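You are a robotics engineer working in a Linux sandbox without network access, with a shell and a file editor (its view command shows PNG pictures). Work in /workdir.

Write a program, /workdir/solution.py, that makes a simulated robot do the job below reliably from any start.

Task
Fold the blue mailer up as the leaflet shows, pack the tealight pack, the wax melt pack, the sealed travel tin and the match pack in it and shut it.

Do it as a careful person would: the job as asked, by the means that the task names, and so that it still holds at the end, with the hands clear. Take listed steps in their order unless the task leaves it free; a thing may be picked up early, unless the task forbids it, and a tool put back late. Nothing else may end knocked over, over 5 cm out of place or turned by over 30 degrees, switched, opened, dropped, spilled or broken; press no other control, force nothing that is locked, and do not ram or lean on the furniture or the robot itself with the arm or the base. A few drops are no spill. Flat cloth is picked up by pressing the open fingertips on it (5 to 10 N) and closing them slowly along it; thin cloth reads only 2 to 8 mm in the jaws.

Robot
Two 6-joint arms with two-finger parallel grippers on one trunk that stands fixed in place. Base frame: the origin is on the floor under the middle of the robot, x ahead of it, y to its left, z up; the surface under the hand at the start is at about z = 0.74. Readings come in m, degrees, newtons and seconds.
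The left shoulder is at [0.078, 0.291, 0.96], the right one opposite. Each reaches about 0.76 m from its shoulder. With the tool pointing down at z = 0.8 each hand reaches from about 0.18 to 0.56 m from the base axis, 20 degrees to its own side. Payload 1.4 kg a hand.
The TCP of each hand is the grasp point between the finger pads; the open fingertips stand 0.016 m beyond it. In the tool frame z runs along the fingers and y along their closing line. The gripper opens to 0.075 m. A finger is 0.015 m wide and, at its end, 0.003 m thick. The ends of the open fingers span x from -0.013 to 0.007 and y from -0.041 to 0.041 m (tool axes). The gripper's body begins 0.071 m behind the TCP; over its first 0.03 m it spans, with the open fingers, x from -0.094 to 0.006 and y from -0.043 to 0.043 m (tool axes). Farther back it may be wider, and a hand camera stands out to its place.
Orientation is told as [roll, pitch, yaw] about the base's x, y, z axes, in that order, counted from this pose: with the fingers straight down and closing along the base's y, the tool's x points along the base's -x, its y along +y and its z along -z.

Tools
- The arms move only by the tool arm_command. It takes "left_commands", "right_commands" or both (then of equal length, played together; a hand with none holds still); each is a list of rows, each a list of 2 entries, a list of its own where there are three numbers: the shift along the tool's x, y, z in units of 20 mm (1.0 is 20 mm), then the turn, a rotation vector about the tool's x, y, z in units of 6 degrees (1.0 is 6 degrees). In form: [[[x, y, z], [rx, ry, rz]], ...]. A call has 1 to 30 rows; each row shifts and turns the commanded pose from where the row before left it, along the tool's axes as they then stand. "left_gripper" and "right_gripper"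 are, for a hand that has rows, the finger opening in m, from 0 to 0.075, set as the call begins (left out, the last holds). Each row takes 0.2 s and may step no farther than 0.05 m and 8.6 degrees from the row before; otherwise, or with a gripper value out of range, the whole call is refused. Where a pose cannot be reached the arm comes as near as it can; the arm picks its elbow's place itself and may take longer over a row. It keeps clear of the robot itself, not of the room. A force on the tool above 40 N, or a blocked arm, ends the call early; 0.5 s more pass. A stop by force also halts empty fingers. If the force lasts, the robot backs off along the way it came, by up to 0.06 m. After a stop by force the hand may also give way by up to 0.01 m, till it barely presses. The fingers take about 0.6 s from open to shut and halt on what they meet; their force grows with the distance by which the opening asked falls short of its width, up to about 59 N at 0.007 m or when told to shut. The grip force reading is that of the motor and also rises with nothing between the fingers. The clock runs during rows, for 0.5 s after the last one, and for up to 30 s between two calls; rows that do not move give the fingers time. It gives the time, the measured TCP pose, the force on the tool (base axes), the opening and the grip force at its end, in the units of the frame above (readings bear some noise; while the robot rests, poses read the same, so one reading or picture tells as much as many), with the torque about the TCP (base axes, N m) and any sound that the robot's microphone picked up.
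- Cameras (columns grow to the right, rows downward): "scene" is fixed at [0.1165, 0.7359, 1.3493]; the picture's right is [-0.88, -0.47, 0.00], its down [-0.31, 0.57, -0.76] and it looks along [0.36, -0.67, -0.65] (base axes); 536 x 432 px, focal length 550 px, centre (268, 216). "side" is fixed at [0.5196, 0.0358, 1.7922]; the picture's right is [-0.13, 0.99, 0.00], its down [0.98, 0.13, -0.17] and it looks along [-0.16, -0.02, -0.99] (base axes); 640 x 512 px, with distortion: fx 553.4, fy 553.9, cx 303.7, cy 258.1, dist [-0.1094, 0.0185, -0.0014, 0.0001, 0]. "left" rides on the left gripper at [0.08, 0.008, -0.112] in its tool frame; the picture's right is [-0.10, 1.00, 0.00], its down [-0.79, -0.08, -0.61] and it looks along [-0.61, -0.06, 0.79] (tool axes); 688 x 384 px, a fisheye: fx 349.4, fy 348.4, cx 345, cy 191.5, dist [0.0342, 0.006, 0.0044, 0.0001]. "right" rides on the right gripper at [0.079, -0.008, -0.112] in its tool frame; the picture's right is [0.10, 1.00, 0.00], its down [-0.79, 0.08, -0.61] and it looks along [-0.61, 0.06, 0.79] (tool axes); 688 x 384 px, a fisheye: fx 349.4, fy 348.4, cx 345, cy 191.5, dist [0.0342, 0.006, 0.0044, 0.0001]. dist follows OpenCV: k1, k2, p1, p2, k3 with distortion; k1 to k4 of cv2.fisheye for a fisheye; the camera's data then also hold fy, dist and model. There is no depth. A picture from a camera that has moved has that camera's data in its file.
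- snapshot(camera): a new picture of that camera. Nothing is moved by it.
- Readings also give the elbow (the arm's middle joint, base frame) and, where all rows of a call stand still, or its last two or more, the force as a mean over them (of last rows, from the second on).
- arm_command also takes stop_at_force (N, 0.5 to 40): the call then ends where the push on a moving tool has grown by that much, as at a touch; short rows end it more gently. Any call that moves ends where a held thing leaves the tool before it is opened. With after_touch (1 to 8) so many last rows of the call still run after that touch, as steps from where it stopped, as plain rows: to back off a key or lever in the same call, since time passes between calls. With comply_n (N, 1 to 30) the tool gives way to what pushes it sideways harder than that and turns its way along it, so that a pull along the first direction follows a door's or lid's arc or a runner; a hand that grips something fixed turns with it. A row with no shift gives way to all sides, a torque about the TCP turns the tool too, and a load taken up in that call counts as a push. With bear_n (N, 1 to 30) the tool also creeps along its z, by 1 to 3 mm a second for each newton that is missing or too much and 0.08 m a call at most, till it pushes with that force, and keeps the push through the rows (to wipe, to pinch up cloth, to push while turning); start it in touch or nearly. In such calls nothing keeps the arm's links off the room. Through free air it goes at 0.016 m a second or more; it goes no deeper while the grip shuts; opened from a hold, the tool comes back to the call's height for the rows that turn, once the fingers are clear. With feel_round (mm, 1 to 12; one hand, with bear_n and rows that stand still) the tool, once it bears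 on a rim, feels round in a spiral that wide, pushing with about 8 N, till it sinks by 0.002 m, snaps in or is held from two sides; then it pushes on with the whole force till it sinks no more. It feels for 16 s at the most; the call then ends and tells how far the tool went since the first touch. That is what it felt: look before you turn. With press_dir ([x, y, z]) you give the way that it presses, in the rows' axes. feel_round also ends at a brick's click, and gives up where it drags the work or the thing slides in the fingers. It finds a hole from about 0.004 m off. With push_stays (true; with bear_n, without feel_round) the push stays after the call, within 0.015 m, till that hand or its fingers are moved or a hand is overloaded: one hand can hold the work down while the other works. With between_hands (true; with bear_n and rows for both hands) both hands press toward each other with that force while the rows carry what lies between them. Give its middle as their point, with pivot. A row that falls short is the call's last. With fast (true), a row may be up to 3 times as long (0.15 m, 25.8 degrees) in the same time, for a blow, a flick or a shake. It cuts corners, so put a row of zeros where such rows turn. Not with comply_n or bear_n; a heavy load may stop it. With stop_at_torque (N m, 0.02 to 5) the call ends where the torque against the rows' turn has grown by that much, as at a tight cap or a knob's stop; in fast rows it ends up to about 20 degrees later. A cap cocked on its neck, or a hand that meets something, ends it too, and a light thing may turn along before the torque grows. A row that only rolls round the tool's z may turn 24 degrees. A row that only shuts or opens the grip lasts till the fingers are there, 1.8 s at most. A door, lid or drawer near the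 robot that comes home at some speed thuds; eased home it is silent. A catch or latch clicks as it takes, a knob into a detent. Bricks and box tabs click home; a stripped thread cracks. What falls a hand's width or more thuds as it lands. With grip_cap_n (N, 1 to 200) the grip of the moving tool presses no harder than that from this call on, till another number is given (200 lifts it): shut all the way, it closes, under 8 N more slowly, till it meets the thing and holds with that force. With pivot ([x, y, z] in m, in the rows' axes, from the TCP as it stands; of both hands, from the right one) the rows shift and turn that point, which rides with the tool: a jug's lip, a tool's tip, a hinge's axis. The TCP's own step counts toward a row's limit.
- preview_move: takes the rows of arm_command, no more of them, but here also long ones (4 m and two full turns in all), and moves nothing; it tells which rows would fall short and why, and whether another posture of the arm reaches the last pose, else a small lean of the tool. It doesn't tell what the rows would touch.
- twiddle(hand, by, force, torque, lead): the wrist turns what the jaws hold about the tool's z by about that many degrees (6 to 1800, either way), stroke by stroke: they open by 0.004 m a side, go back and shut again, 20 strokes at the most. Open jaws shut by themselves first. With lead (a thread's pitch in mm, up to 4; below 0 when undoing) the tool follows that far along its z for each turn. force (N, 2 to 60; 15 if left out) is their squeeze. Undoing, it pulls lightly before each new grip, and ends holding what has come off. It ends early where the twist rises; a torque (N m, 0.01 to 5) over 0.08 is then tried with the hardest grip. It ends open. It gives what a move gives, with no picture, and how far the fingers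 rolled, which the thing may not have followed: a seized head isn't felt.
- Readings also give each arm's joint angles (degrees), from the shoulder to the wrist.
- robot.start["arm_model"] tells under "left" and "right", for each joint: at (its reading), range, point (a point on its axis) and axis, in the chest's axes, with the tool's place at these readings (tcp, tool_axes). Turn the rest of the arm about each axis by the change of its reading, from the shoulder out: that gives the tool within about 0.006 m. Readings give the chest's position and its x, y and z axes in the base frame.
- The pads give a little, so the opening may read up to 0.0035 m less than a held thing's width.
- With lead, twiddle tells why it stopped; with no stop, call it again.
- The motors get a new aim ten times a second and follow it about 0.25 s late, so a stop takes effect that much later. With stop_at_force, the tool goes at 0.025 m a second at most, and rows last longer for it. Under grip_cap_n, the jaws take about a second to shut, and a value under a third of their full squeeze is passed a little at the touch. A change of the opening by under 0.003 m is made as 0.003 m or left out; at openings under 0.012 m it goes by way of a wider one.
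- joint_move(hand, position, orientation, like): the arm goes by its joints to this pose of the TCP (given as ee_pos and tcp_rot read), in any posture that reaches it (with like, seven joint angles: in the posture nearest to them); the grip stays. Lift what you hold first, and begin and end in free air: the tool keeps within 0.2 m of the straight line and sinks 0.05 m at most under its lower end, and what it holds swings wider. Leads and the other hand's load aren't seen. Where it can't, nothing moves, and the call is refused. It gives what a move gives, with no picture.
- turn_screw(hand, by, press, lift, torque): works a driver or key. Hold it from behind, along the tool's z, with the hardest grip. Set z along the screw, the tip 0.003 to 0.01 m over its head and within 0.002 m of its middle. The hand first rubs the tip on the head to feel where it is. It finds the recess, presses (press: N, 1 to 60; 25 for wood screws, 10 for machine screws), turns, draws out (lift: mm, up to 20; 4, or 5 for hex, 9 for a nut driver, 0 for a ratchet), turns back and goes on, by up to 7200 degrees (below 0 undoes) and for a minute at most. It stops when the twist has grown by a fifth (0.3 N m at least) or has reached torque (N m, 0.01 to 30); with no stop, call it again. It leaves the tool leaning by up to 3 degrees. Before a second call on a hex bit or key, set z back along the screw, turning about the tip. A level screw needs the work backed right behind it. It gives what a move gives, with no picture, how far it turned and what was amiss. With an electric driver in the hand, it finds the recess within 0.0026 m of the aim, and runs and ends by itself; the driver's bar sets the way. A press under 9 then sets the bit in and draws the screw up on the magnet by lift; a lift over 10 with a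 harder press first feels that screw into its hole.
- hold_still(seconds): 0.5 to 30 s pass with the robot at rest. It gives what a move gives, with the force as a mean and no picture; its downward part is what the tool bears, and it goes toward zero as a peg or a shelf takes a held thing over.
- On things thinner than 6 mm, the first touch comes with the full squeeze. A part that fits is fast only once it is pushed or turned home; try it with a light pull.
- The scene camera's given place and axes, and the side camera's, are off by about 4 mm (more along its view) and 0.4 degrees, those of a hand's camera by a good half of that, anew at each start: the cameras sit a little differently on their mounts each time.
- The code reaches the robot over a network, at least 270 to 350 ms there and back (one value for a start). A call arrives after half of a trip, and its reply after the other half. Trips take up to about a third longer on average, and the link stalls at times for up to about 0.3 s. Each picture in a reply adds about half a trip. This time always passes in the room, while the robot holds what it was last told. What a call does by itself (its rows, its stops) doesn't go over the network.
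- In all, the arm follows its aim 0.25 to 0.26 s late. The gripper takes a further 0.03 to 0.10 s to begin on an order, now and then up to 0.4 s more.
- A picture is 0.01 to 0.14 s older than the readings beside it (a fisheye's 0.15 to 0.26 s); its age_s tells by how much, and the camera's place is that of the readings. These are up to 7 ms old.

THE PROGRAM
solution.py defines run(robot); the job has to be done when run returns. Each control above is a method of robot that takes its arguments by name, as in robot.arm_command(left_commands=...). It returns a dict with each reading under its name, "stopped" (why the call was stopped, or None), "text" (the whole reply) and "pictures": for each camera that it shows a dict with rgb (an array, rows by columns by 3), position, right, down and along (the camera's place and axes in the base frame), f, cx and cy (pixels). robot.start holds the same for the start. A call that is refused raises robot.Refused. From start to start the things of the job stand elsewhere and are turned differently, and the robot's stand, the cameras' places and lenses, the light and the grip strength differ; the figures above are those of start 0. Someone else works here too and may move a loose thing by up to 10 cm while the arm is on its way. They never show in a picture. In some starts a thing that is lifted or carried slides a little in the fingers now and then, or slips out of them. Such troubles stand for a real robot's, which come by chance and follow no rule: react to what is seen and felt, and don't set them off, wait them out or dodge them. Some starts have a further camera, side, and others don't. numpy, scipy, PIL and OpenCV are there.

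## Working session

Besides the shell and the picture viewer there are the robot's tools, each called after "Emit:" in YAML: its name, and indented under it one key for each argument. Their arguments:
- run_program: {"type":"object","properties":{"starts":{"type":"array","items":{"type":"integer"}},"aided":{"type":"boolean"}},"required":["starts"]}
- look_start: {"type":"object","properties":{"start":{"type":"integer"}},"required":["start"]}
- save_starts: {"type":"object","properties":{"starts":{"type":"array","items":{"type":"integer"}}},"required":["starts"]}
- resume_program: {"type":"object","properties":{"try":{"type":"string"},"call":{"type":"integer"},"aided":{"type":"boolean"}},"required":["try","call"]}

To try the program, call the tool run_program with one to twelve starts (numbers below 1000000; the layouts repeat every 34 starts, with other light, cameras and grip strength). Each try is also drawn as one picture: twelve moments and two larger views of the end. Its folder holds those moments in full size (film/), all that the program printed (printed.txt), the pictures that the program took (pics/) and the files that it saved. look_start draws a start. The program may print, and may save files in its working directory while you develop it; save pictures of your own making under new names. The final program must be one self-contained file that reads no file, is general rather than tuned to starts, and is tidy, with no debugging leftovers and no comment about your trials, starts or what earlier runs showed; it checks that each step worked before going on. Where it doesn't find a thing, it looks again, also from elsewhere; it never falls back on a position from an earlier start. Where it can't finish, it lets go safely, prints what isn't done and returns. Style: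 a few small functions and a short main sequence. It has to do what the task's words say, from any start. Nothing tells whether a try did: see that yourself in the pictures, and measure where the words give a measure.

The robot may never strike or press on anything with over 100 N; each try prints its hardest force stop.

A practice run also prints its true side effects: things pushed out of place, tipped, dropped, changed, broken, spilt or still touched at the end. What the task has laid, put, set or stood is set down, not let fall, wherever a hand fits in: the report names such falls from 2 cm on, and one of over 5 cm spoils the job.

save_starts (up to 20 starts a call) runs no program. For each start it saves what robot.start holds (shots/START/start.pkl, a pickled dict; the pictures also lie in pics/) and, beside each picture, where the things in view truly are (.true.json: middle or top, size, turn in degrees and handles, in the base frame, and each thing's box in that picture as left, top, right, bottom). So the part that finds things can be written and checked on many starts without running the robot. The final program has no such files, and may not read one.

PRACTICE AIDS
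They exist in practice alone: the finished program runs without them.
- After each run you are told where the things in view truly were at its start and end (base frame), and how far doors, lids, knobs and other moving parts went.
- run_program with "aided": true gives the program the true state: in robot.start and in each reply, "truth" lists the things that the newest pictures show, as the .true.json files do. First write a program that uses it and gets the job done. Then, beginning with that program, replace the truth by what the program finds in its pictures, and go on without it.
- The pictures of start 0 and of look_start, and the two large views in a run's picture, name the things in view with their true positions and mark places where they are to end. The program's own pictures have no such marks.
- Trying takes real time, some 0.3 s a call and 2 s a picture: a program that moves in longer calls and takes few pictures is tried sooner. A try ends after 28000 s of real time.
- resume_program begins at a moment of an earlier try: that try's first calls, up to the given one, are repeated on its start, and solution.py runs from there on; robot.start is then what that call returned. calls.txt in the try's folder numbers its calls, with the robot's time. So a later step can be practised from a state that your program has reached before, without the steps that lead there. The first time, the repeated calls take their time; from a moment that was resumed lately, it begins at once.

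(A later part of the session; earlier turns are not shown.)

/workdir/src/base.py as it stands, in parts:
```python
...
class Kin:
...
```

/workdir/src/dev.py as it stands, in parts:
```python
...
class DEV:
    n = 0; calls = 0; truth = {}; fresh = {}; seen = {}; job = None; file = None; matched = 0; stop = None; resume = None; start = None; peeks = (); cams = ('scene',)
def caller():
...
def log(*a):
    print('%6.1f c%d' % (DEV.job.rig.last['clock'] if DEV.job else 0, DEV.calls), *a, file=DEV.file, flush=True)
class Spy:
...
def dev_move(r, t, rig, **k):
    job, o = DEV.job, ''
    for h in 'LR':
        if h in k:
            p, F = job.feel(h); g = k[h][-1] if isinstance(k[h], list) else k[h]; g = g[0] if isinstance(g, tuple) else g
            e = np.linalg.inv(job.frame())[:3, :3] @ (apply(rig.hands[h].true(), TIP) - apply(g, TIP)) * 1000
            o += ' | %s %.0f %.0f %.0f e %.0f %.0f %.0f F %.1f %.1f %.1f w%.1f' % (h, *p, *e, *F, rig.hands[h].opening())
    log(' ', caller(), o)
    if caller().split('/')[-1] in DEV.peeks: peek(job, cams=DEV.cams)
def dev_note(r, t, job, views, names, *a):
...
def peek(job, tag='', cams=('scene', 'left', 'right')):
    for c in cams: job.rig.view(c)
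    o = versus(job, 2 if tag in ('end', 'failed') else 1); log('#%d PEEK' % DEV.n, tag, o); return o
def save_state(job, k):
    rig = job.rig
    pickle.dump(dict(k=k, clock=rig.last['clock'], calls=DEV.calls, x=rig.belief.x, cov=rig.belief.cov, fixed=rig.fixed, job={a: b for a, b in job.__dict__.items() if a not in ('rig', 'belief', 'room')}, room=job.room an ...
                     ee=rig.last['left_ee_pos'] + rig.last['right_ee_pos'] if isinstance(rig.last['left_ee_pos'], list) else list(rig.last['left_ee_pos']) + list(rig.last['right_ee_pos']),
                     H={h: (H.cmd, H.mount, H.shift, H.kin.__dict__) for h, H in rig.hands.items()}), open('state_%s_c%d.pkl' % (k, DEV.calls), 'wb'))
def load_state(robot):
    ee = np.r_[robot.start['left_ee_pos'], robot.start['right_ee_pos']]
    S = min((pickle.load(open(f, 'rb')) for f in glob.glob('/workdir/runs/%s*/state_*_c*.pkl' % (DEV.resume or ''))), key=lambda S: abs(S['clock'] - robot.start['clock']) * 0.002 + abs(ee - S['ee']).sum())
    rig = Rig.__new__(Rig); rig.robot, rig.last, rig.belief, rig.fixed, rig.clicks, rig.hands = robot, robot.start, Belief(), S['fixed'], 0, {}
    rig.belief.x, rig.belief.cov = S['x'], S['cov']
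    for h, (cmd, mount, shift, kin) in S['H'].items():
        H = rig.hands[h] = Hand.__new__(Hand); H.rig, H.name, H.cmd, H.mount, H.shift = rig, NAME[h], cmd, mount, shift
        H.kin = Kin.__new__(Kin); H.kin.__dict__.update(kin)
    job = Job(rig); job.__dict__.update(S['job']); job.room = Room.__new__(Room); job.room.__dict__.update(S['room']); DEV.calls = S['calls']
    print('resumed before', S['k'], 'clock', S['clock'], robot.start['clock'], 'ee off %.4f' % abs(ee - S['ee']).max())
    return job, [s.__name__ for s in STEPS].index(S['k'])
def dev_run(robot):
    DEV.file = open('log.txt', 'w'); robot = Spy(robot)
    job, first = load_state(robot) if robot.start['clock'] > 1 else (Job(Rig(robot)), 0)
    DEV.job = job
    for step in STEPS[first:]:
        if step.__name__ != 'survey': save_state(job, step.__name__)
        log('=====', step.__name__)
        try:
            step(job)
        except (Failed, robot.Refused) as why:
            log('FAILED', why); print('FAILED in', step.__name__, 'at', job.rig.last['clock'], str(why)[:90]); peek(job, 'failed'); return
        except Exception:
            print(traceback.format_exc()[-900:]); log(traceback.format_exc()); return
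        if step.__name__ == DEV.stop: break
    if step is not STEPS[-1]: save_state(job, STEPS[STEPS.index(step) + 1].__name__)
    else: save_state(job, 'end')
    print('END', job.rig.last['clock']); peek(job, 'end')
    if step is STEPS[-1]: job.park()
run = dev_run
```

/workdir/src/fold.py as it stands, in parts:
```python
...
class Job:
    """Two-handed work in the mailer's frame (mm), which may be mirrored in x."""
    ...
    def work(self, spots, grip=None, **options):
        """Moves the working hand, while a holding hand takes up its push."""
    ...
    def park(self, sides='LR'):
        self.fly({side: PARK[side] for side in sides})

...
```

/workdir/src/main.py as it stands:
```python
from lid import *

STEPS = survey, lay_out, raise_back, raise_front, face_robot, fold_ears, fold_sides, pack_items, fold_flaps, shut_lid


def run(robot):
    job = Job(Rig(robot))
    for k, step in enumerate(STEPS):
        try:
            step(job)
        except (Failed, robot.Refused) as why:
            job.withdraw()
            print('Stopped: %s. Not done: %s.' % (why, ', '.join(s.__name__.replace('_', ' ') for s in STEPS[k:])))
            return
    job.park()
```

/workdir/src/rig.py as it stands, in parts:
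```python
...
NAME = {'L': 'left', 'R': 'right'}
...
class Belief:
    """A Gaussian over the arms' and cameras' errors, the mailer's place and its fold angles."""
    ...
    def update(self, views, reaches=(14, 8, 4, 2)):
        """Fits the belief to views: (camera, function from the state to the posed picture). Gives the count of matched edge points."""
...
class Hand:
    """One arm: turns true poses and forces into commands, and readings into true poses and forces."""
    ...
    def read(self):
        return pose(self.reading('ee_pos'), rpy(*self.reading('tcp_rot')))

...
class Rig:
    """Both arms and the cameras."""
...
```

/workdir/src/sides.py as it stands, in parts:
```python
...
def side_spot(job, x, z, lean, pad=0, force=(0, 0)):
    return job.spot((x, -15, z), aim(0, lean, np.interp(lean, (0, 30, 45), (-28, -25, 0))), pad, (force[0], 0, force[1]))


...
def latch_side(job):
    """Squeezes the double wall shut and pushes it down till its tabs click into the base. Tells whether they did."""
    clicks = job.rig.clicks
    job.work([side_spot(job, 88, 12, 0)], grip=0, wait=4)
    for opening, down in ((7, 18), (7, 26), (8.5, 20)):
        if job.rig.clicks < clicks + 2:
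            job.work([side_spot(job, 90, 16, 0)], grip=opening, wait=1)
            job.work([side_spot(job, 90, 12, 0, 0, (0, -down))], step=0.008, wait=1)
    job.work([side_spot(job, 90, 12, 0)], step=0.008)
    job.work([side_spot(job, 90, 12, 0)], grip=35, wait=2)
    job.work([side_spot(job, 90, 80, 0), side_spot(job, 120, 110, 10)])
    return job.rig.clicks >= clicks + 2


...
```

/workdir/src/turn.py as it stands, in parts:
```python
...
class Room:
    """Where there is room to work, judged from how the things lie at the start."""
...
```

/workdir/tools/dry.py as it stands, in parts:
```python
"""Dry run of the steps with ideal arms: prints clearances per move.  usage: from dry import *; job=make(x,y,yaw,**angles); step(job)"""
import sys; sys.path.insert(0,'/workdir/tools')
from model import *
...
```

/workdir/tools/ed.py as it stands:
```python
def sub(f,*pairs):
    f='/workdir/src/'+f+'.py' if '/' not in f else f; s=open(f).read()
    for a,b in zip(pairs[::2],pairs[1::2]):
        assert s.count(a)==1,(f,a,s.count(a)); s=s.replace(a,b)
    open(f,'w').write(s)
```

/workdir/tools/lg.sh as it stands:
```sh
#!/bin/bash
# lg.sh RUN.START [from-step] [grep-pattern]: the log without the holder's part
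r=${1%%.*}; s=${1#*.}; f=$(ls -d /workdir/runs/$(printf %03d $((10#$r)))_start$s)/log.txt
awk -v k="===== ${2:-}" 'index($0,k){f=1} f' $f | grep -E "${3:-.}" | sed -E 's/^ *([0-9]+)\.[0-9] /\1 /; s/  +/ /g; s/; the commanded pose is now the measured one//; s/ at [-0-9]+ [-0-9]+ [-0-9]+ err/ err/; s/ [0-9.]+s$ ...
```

```bash
cd /workdir; echo == 10; W=150 tools/lg.sh 59.10 pack_items "LOOK|====|FAIL|clamp|swing|!!|PEEK"; echo == 24; W=150 tools/lg.sh 59.24 fold_flaps "LOOK|====|FAIL|clamp|shut_lid|take_tuck|!!|PEEK"; echo == 7; W=170 tools/lg.sh 59.7 fold_sides "LOOK|====|FAIL|latch|roll|!!|PEEK" | tail -22
```

```text
== 10
533 c302 ===== pack_items
554 c313 #100 LOOK lower_into_mailer n104 ag1.00 err -7 -2 -0 back=89(89) innerL=99(99) bearL=90(90)
591 c332 #104 LOOK lower_into_mailer n123 ag1.00 err -8 -3 0 lid=-2(-6)
624 c351 #108 LOOK lower_into_mailer n231 ag0.98 err -8 -2 1
661 c370 #112 LOOK lower_into_mailer n219 ag0.99 err -8 -2 0
679 c382 #116 LOOK pack_items n384 ag0.94 err -8 -3 0
679 c382 ===== fold_flaps
684 c383 clamp_lid | L -153 65 126 e -6 3 4 F 3.2 1.6 -2.0 w49.9
684 c386 #119 LOOK clamp_lid n10 ag0.87 err -9 -3 -0
689 c387 clamp_lid | L -70 64 100 e -3 2 8 F 3.0 1.2 -1.9 w49.9
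691 c388 clamp_lid | L -70 63 99 e -3 2 7 F 2.8 1.3 -1.9 w2.2
693 c389 bear | L -72 62 98 e -5 2 6 F 3.6 2.1 -9.1 w2.2
693 c389 FAILED the right hand cannot reach that far
693 c392 #122 PEEK failed err -12 -3 -0 front=91(90) back=89(90) lid=0(1) outerL=90(90) topL=80(80) innerL=99(99) fearL=90(90) bearL=90(90) outerR=89(
== 24
737 c390 ===== fold_flaps
743 c391 clamp_lid | L -149 67 123 e -3 -1 3 F 1.4 0.6 -0.8 w49.9
743 c394 #118 LOOK clamp_lid n430 ag0.94 err -4 -1 -0
747 c395 clamp_lid | L -70 69 95 e -3 2 4 F 1.8 0.7 -1.1 w49.9
748 c396 clamp_lid | L -70 60 91 e -3 0 -1 F 1.1 0.5 -0.4 w2.2
750 c397 bear | L -71 59 91 e -4 -0 -1 F 1.2 0.5 -7.3 w2.2
754 c401 #121 LOOK swing n279 ag0.98 err -4 -1 -0 lid=-2(-1)
778 c419 #124 LOOK release n269 ag0.98 err -4 -1 -0 tuck=57(60)
783 c423 #127 LOOK swing n325 ag0.99 err -4 -1 -0
819 c451 #130 LOOK release n288 ag0.98 err -5 -2 -0 wingR=92(93)
824 c452 take_tuck | R -30 -1 211 e -0 -4 -3 F 1.4 1.7 -1.5 w35.8
826 c453 take_tuck | R 13 44 182 e -2 -4 -2 F 2.0 3.0 -2.0 w35.8
828 c454 take_tuck | R 14 46 184 e -1 -2 -1 F 1.3 1.4 -1.7 w2.2
830 c455 take_tuck | L 71 60 89 e 4 -2 -3 F -1.3 0.5 -0.1 w62.1
832 c456 take_tuck | L 147 62 124 e 1 -1 2 F -0.9 0.2 -0.4 w62.1
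834 c457 bear | R 15 45 184 e 0 -3 -1 F 1.6 1.8 -8.8 w2.2
836 c461 #133 LOOK swing n351 ag0.96 err -5 -1 -1
858 c476 #136 LOOK release n419 ag0.95 err -4 -1 0 wingL=92(93)
868 c479 ===== shut_lid
871 c480 shut_lid | L -4 56 229 e -1 -1 2 F 0.2 0.0 -0.5 w44.8
871 c483 #139 LOOK shut_lid n241 ag0.88 err 8 -2 0 lid=-1(-9)
878 c484 shut_lid | L 0 27 152 e 4 6 -3 F -0.0 1.7 -4.4 w44.8
880 c485 shut_lid | L 1 17 134 e 4 16 -0 F -0.2 -0.4 -3.5 w45.1
882 c486 shut_lid | L 1 0 122 e 4 17 7 F -1.5 -0.7 -4.6 w45.4
884 c487 shut_lid | L 1 -11 110 e 4 15 11 F -1.9 0.2 -5.4 w45.1
885 c488 shut_lid | L -0 -18 99 e 3 13 12 F -2.4 0.9 -6.1 w45.1
887 c489 shut_lid | L -0 -22 91 e 3 12 16 F -4.0 3.7 -9.0 w45.4
889 c490 shut_lid | L -2 -8 112 e 1 37 23 F -3.2 -3.2 -7.8 w64.0
894 c491 shut_lid | L -5 -8 102 e -2 42 38 F -6.5 -2.0 -21.6 w63.7
900 c492 shut_lid | L -0 -38 180 e 3 1 -3 F -0.5 0.1 0.6 w63.0
904 c497 #143 LOOK shut_lid n437 ag0.93 err -4 -0 -0
904 c500 #146 PEEK end err -4 -0 -0 front=93(?) back=90(?) lid=86(?) tuck=84(?) outerL=89(90) topL=80(80) innerL=99(?) fearL=90(?) bearL=90(?) wingL=9
== 7
465 c270 latch_side | L -46 -59 24 e -2 2 -1 F 0.9 -0.3 -15.4 w2.2 | R 91 -18 6 e 1 -3 -6 F 0.8 -1.2 3.4 w35.0
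468 c271 latch_side | L -46 -59 24 e -2 2 -1 F 0.9 -0.3 -15.4 w2.0 | R 121 -17 108 e 1 -2 -2 F 0.0 -0.4 0.6 w35.0
468 c274 #86 LOOK fold_sides n341 ag0.98 err -8 5 0 bearL=109(99) outerR=90(90) topR=80(80) innerR=99(99) fearR=90(90) bearR=90(90)
480 c282 #89 LOOK pinch n419 ag0.97 err -9 6 0
490 c286 roll_side | L 264 -14 49 e -1 1 -1 F 0.2 -0.0 0.3 w0.0 | R -50 -58 26 e -0 0 1 F 0.3 0.5 -10.4 w2.2
492 c287 heel | R -61 -63 51 e -3 -5 -5 F -0.1 0.1 1.6 w2.2
494 c288 roll_side | L 187 -16 5 e 2 -1 -5 F 0.6 -0.0 0.8 w0.0
497 c289 bear | R -53 -62 25 e -3 -4 0 F 0.5 1.0 -17.1 w2.2
499 c290 roll_side | L 161 -15 70 e -4 -0 0 F -0.2 0.2 1.2 w0.0 | R -53 -61 26 e -3 -3 1 F 1.7 1.2 -19.8 w2.2
499 c293 #92 LOOK roll_side n470 ag0.98 err -10 5 0 outerL=40(40) topL=8(8) innerL=7(7)
504 c294 roll_side | L 81 -13 69 e 1 2 3 F -2.4 1.4 -4.4 w46.2 | R -50 -58 26 e -3 -2 1 F 1.4 1.2 -18.8 w2.2
507 c295 roll_side | L 73 -12 31 e -2 3 1 F 0.7 -0.1 -2.4 w46.2 | R -49 -57 26 e -3 -2 1 F 0.9 1.1 -17.7 w2.2
509 c296 roll_side | L 80 -12 28 e 1 3 4 F -1.2 1.0 -4.4 w30.4 | R -49 -57 26 e -3 -2 1 F 0.9 1.1 -17.7 w2.2
510 c297 roll_side | L 82 -15 11 e 2 0 -3 F -0.0 -0.5 -2.2 w30.3 | R -49 -57 26 e -3 -2 1 F 0.9 1.1 -17.7 w2.2
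512 c298 latch_side | L 91 -15 12 e 3 0 -0 F -0.7 0.7 -0.6 w8.7 | R -50 -57 26 e -3 -2 1 F 0.9 1.1 -17.7 w2.2
513 c299 latch_side | L 92 -14 11 e 2 1 -5 F -0.2 -0.5 2.4 w8.7 | R -50 -57 26 e -3 -2 1 F 0.9 1.1 -17.7 w2.2
517 c300 latch_side | L 92 -15 11 e 2 0 -1 F -1.2 -0.1 -17.4 w8.5 | R -50 -57 26 e -3 -2 1 F 0.9 1.1 -17.7 w2.2
519 c301 latch_side | L 91 -14 12 e 1 1 -4 F 0.4 -1.0 2.8 w8.5 | R -50 -57 26 e -3 -2 1 F 0.9 1.1 -17.7 w2.0
523 c302 latch_side | L 92 -18 9 e 2 -3 -3 F -1.5 -0.8 -24.6 w8.5 | R -50 -57 26 e -3 -2 1 F 0.9 1.1 -17.7 w2.0
523 c303 !! latch_side stopped in row 2 (left hand): the force on the tool passed its limit at 55 N (the readings are from after the stop) stops so far: 1, the hardest at
524 c303 FAILED stopped in row 2 (left hand): the force on the tool passed its limit at 55 N (the readings are from after the stop)
524 c306 #95 PEEK failed err -13 6 0 front=90(90) back=88(?) lid=-6(?) outerL=40(90) topL=8(70) innerL=7(109) fearL=96(90) bearL=109(90) outerR=90(90) topR=80(80) innerR=
```

View /workdir/runs/059_start24/film.png

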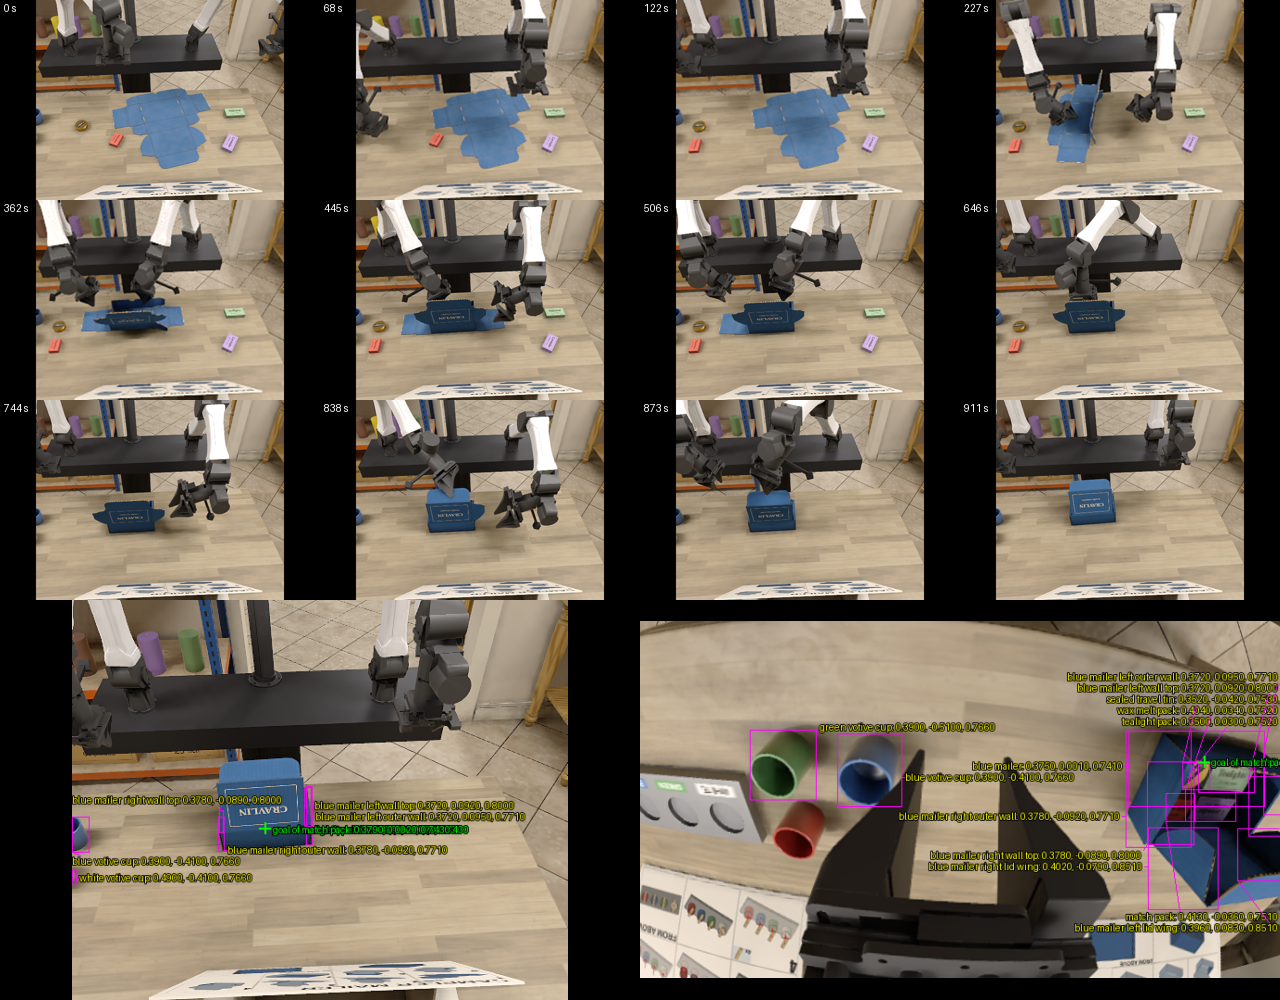

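```bash
cd /workdir; cat > /tmp/e.py <<'E'
import sys; sys.path.insert(0,'/workdir/tools')
from ed import sub
s=open('/workdir/src/dev.py').read()
a=s.index('def save_state'); 
s=s[:a]+'''def save_state(job, k):
    rig = job.rig
    S = dict(k=k, clock=rig.last['clock'], calls=DEV.calls, x=rig.belief.x, cov=rig.belief.cov, fixed=rig.fixed, job={a: b for a, b in job.__dict__.items() if a not in ('rig', 'belief', 'room')}, room=job.room and job.room.__dict__,
             ee=np.r_[rig.last['left_ee_pos'], rig.last['right_ee_pos']], H={h: (H.cmd, H.mount, H.shift, H.kin.__dict__) for h, H in rig.hands.items()})
    if k: pickle.dump(S, open('state_%s_c%d.pkl' % (k, DEV.calls), 'wb'))
    else:
        with open('states.pkl', 'ab') as f: pickle.dump(S, f)
def stream(f):
    with open(f, 'rb') as f:
        while f.peek(1): yield pickle.load(f)
def load_state(robot):
    ee = np.r_[robot.start['left_ee_pos'], robot.start['right_ee_pos']]
    files = glob.glob('/workdir/runs/%s*/%s' % (DEV.resume or '', 'states.pkl' if DEV.experiment else 'state_*_c*.pkl'))
    S = min((S for f in files for S in stream(f)), key=lambda S: abs(S['clock'] - robot.start['clock']) * 0.0002 + abs(ee - S['ee']).sum() if DEV.call is None else abs(S['calls'] - DEV.call))
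    rig = Rig.__new__(Rig); rig.robot, rig.last, rig.belief, rig.fixed, rig.clicks, rig.hands = robot, robot.start, Belief(), S['fixed'], 0, {}
    rig.belief.x, rig.belief.cov = S['x'], S['cov']
    for h, (cmd, mount, shift, kin) in S['H'].items():
        H = rig.hands[h] = Hand.__new__(Hand); H.rig, H.name, H.cmd, H.mount, H.shift = rig, NAME[h], cmd, mount, shift
        H.kin = Kin.__new__(Kin); H.kin.__dict__.update(kin)
    job = Job(rig); job.__dict__.update(S['job']); job.room = Room.__new__(Room); job.room.__dict__.update(S['room']); DEV.calls = S['calls']
    print('resumed', S['k'], S['calls'], 'clock', S['clock'], robot.start['clock'], 'ee off %.4f' % abs(ee - S['ee']).max())
    return job, S['k'] and [s.__name__ for s in STEPS].index(S['k'])
def dev_run(robot):
    DEV.file = open('log.txt', 'w'); robot = Spy(robot)
    job, first = load_state(robot) if robot.start['clock'] > 1 else (Job(Rig(robot)), 0)
    DEV.job = job; steps = [DEV.experiment] if DEV.experiment else STEPS[first:]
    for step in steps:
        if step in STEPS[1:]: save_state(job, step.__name__)
        log('=====', step.__name__)
        try:
            attempt(job, step) if DEV.retry else step(job)
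        except (Failed, robot.Refused) as why:
            log('FAILED', why); print('FAILED in', step.__name__, 'at', job.rig.last['clock'], str(why)[:90]); peek(job, 'failed'); return
        except Exception:
            print(traceback.format_exc()[-900:]); log(traceback.format_exc()); return
        if step.__name__ == DEV.stop: break
    if step in STEPS[:-1]: save_state(job, STEPS[STEPS.index(step) + 1].__name__)
    print('END', job.rig.last['clock']); peek(job, 'end')
    if step is STEPS[-1]: job.park()
run = dev_run
'''
open('/workdir/src/dev.py','w').write(s)
sub('dev',"peeks = ();","peeks = (); experiment = None; call = None; retry = False;",
"    log(' ', caller(), o)\n","    log(' ', caller(), o); save_state(job, None)\n")
sub('sides',"""    job.work([side_spot(job, 88, 12, 0)], grip=0, wait=4)
    for opening, down in ((7, 18), (7, 26), (8.5, 20)):
        if job.rig.clicks < clicks + 2:
            job.work([side_spot(job, 90, 16, 0)], grip=opening, wait=1)
            job.work([side_spot(job, 90, 12, 0, 0, (0, -down))], step=0.008, wait=1)
    job.work([side_spot(job, 90, 12, 0)], step=0.008)
""","""    job.work([side_spot(job, 88, 12, 0)], grip=0, wait=4)
    for opening, down in ((7, 18), (8, 18), (6, 26)):
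        if job.rig.clicks < clicks + 2:
            job.work([side_spot(job, 90, 14, 0)], grip=14, wait=1)
            job.work([side_spot(job, 90, 14, 0)], grip=opening, wait=2)
            job.work([side_spot(job, 90, 12, 0, 0, (0, -down))], step=0.008, wait=1)
            job.work([side_spot(job, 90, 12, 0)], step=0.008)
""")
E
python3 /tmp/e.py; cat tools/mk.sh; ls runs/059_start7/state*; tools/mk.sh dev 'DEV.resume="059_start7"; DEV.stop="fold_sides"; DEV.peeks=("latch_side",)'
```

```text
#!/bin/bash
# usage: mk.sh [dev ['python lines']]  -> concatenates the sources into solution.py
cd /workdir; : > solution.py
for f in base blank see rig fold items turn walls sides pack lid main $1; do [ -f src/$f.py ] && { grep -v '^from [a-z0-9_]* import \*' src/$f.py >> solution.py; echo >> solution.py; }; done
[ -n "$2" ] && echo "$2" >> solution.py
python3 - <<'P'
import re
s=re.sub(r'\n{4,}','\n\n\n',open('solution.py').read()).rstrip()+'\n'
open('solution.py','w').write(s); compile(s,'solution.py','exec')
P
runs/059_start7/state_face_robot_c139.pkl
runs/059_start7/state_fold_ears_c153.pkl
runs/059_start7/state_fold_sides_c240.pkl
runs/059_start7/state_lay_out_c34.pkl
runs/059_start7/state_raise_back_c68.pkl
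runs/059_start7/state_raise_front_c113.pkl
```

```bash
cd /workdir; wc -l src/*.py; ls; ls runs 2>/dev/null | tail
```

```text
   98 src/base.py
   56 src/blank.py
  124 src/dev.py
  222 src/fold.py
  160 src/items.py
   98 src/lid.py
   15 src/main.py
   64 src/pack.py
  242 src/rig.py
  261 src/see.py
  115 src/sides.py
  151 src/turn.py
  106 src/walls.py
 1712 total
__pycache__
old
pics
runs
shots
solution.py
src
start0
tools
view
055_start3
056_start3
057_start3
058_start3
059_start10
059_start16
059_start18
059_start24
059_start26
059_start7
```

```bash
cd /workdir; cat src/base.py src/blank.py
```

```text
import re

import numpy as np
import cv2
from scipy.optimize import least_squares
from scipy.spatial.transform import Rotation as Rot

DOWN = np.diag([-1.0, 1.0, -1.0])


def unit(v):
    v = np.asarray(v, float)
    return v / np.linalg.norm(v)


def turn(axis, degrees):
    return cv2.Rodrigues(unit(axis) * np.radians(degrees))[0]


def pose(p, R=np.eye(3)):
    T = np.eye(4)
    T[:3, :3], T[:3, 3] = R, p
    return T


def apply(T, P):
    return np.asarray(P, float) @ T[:3, :3].T + T[:3, 3]


def rpy(r, p, y):
    return Rot.from_euler('xyz', [r, p, y], degrees=True).as_matrix() @ DOWN


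def rotvec(R):
    return Rot.from_matrix(R).as_rotvec()


def blend(A, B, s):
    w = rotvec(A[:3, :3].T @ B[:3, :3])
    return pose(A[:3, 3] + s * (B[:3, 3] - A[:3, 3]), A[:3, :3] @ Rot.from_rotvec(s * w).as_matrix())


def apart(A, B):
    return np.linalg.norm(A[:3, 3] - B[:3, 3]), np.degrees(np.linalg.norm(rotvec(A[:3, :3].T @ B[:3, :3])))


class Kin:
    def __init__(self, model, chest):
        use = [0, 1, 3, 4, 5, 6]
        self.at = np.radians(np.array(model['at'])[use])
        self.lo, self.hi = np.radians(np.array(model['range'])[use]).T
        self.point = np.array(model['point'])[use] + chest
        self.axis = np.array([unit(a) for a in np.array(model['axis'])[use]])
        R = Rot.from_matrix(np.array(model['tool_axes']).T).as_matrix()
        self.tool = pose(np.array(model['tcp']) + chest, R)
        self.K = [np.cross(np.eye(3), a) for a in self.axis]

    def fk(self, q):
        R, t, pts, axes = np.eye(3), np.zeros(3), [], []
        for K, a, p, d in zip(self.K, self.axis, self.point, q - self.at):
            pts.append(R @ p + t)
            axes.append(R @ a)
            J = np.eye(3) + np.sin(d) * K + (1 - np.cos(d)) * K @ K
            t, R = t + R @ (p - J @ p), R @ J
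        return pose(t, R) @ self.tool, np.array(pts), np.array(axes)

    def jac(self, q):
        T, pts, axes = self.fk(q)
        return T, np.vstack([np.cross(axes, T[:3, 3] - pts).T, axes.T])

    def ik(self, T, q=None):
        q = self.at.copy() if q is None else q.copy()
        for _ in range(60):
            F, J = self.jac(q)
            e = np.r_[T[:3, 3] - F[:3, 3], cv2.Rodrigues(T[:3, :3] @ F[:3, :3].T)[0].ravel()]
            if np.abs(e).max() < 2e-5:
                return q, np.degrees(min((q - self.lo).min(), (self.hi - q).min()))
            d = J.T @ np.linalg.solve(J @ J.T + 1e-4 * np.eye(6), e)
            q = np.clip(q + d * min(1, 0.4 / np.abs(d).max()), self.lo - 0.7, self.hi + 0.7)
        return q, -99.0


def project(p, P):
    d = np.asarray(P, float) - np.asarray(p['position'])
    x, y, z = d @ np.asarray(p['right']), d @ np.asarray(p['down']), d @ np.asarray(p['along'])
    if p.get('model') == 'fisheye':
        r = np.hypot(x, y) + 1e-12
        t, k = np.arctan2(r, z), p['dist']
        t = t * (1 + k[0] * t ** 2 + k[1] * t ** 4 + k[2] * t ** 6 + k[3] * t ** 8)
        u, v = x / r * t, y / r * t
    else:
        u, v = x / z, y / z
        if 'dist' in p:
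            k1, k2, p1, p2, k3 = p['dist']
            r2 = u * u + v * v
            g = 1 + k1 * r2 + k2 * r2 ** 2 + k3 * r2 ** 3
            u, v = u * g + 2 * p1 * u * v + p2 * (r2 + 2 * u * u), v * g + p1 * (r2 + 2 * v * v) + 2 * p2 * u * v
    return np.stack([p['cx'] + p['f'] * u, p['cy'] + p.get('fy', p['f']) * v], -1)
from base import *

TABLE = 0.74
CARD = 0.0025
TIN = 'sealed travel tin'
ITEMS = {'tealight pack': (82, 42, 19), 'wax melt pack': (75, 40, 18), TIN: (50, 50, 21), 'match pack': (56, 36, 17)}


def mirrored(points):
    return points + [(-x, y) for x, y in points[::-1]]


def build_panels():
    """name -> (parent, point on the crease, its axis, outline) in mm, in the flat blank's frame."""
    X, Y = np.array([1.0, 0, 0]), np.array([0, 1.0, 0])
    panels = {
        'base': (None, None, None, mirrored([(93, -59), (93, 59)])),
        'front': ('base', (0, -59), -X, mirrored([(0, -106), (6, -108), (9, -112), (10, -116.5), (90, -116.5), (90, -59)])),
        'back': ('base', (0, 59), X, mirrored([(90, 59), (90, 117)])),
        'lid': ('back', (0, 117), X, mirrored([(82, 117), (82, 231.4)])),
        'tuck': ('lid', (0, 231.4), X, mirrored([(77.5, 231.4), (77.5, 264), (75, 273), (69, 280), (60, 283)])),
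    }
    ear = [(90, 62), (140, 62), (145, 66), (145, 98), (121, 112), (90, 115)]
    for side, s in (('L', -1), ('R', 1)):
        parts = {
            'outer': ('base', 93.2, [(93.2, -59.5), (151.2, -59.5), (151.2, 59.5), (93.2, 59.5)]),
            'top': ('outer' + side, 151.2, [(151.2, -55.5), (158, -55.5), (158, 55.5), (151.2, 55.5)]),
            'inner': ('top' + side, 158, [(158, -55.5), (214, -52.5), (214, 52.5), (158, 55.5)]),
            'fear': ('front', 90, [(x, -y) for x, y in ear[::-1]]),
            'bear': ('back', 90, ear),
            'wing': ('lid', 82, [(82, 120), (92, 122), (103, 129), (113, 139), (122, 152), (131, 168), (131, 207), (82, 225)]),
        }
        for name, (parent, x, outline) in parts.items():
            panels[name + side] = (parent, (s * x, 0), -s * Y, [(s * u, v) for u, v in outline][::s])
    return panels


PANELS = build_panels()


def crease_pose(name, angle):
    _, point, axis, _ = PANELS[name]
    R, p = turn(axis, angle), np.array([*point, CARD * 500]) / 1000
    return pose(p - R @ p, R)


def panel_pose(name, angles):
    parent = PANELS[name][0]
    return panel_pose(parent, angles) @ crease_pose(name, angles[name]) if parent else np.eye(4)


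def panel_poses(angles):
    poses = {}
    for name, (parent, *_) in PANELS.items():
        poses[name] = poses[parent] @ crease_pose(name, angles.get(name, 0.0)) if parent else np.eye(4)
    return poses
```

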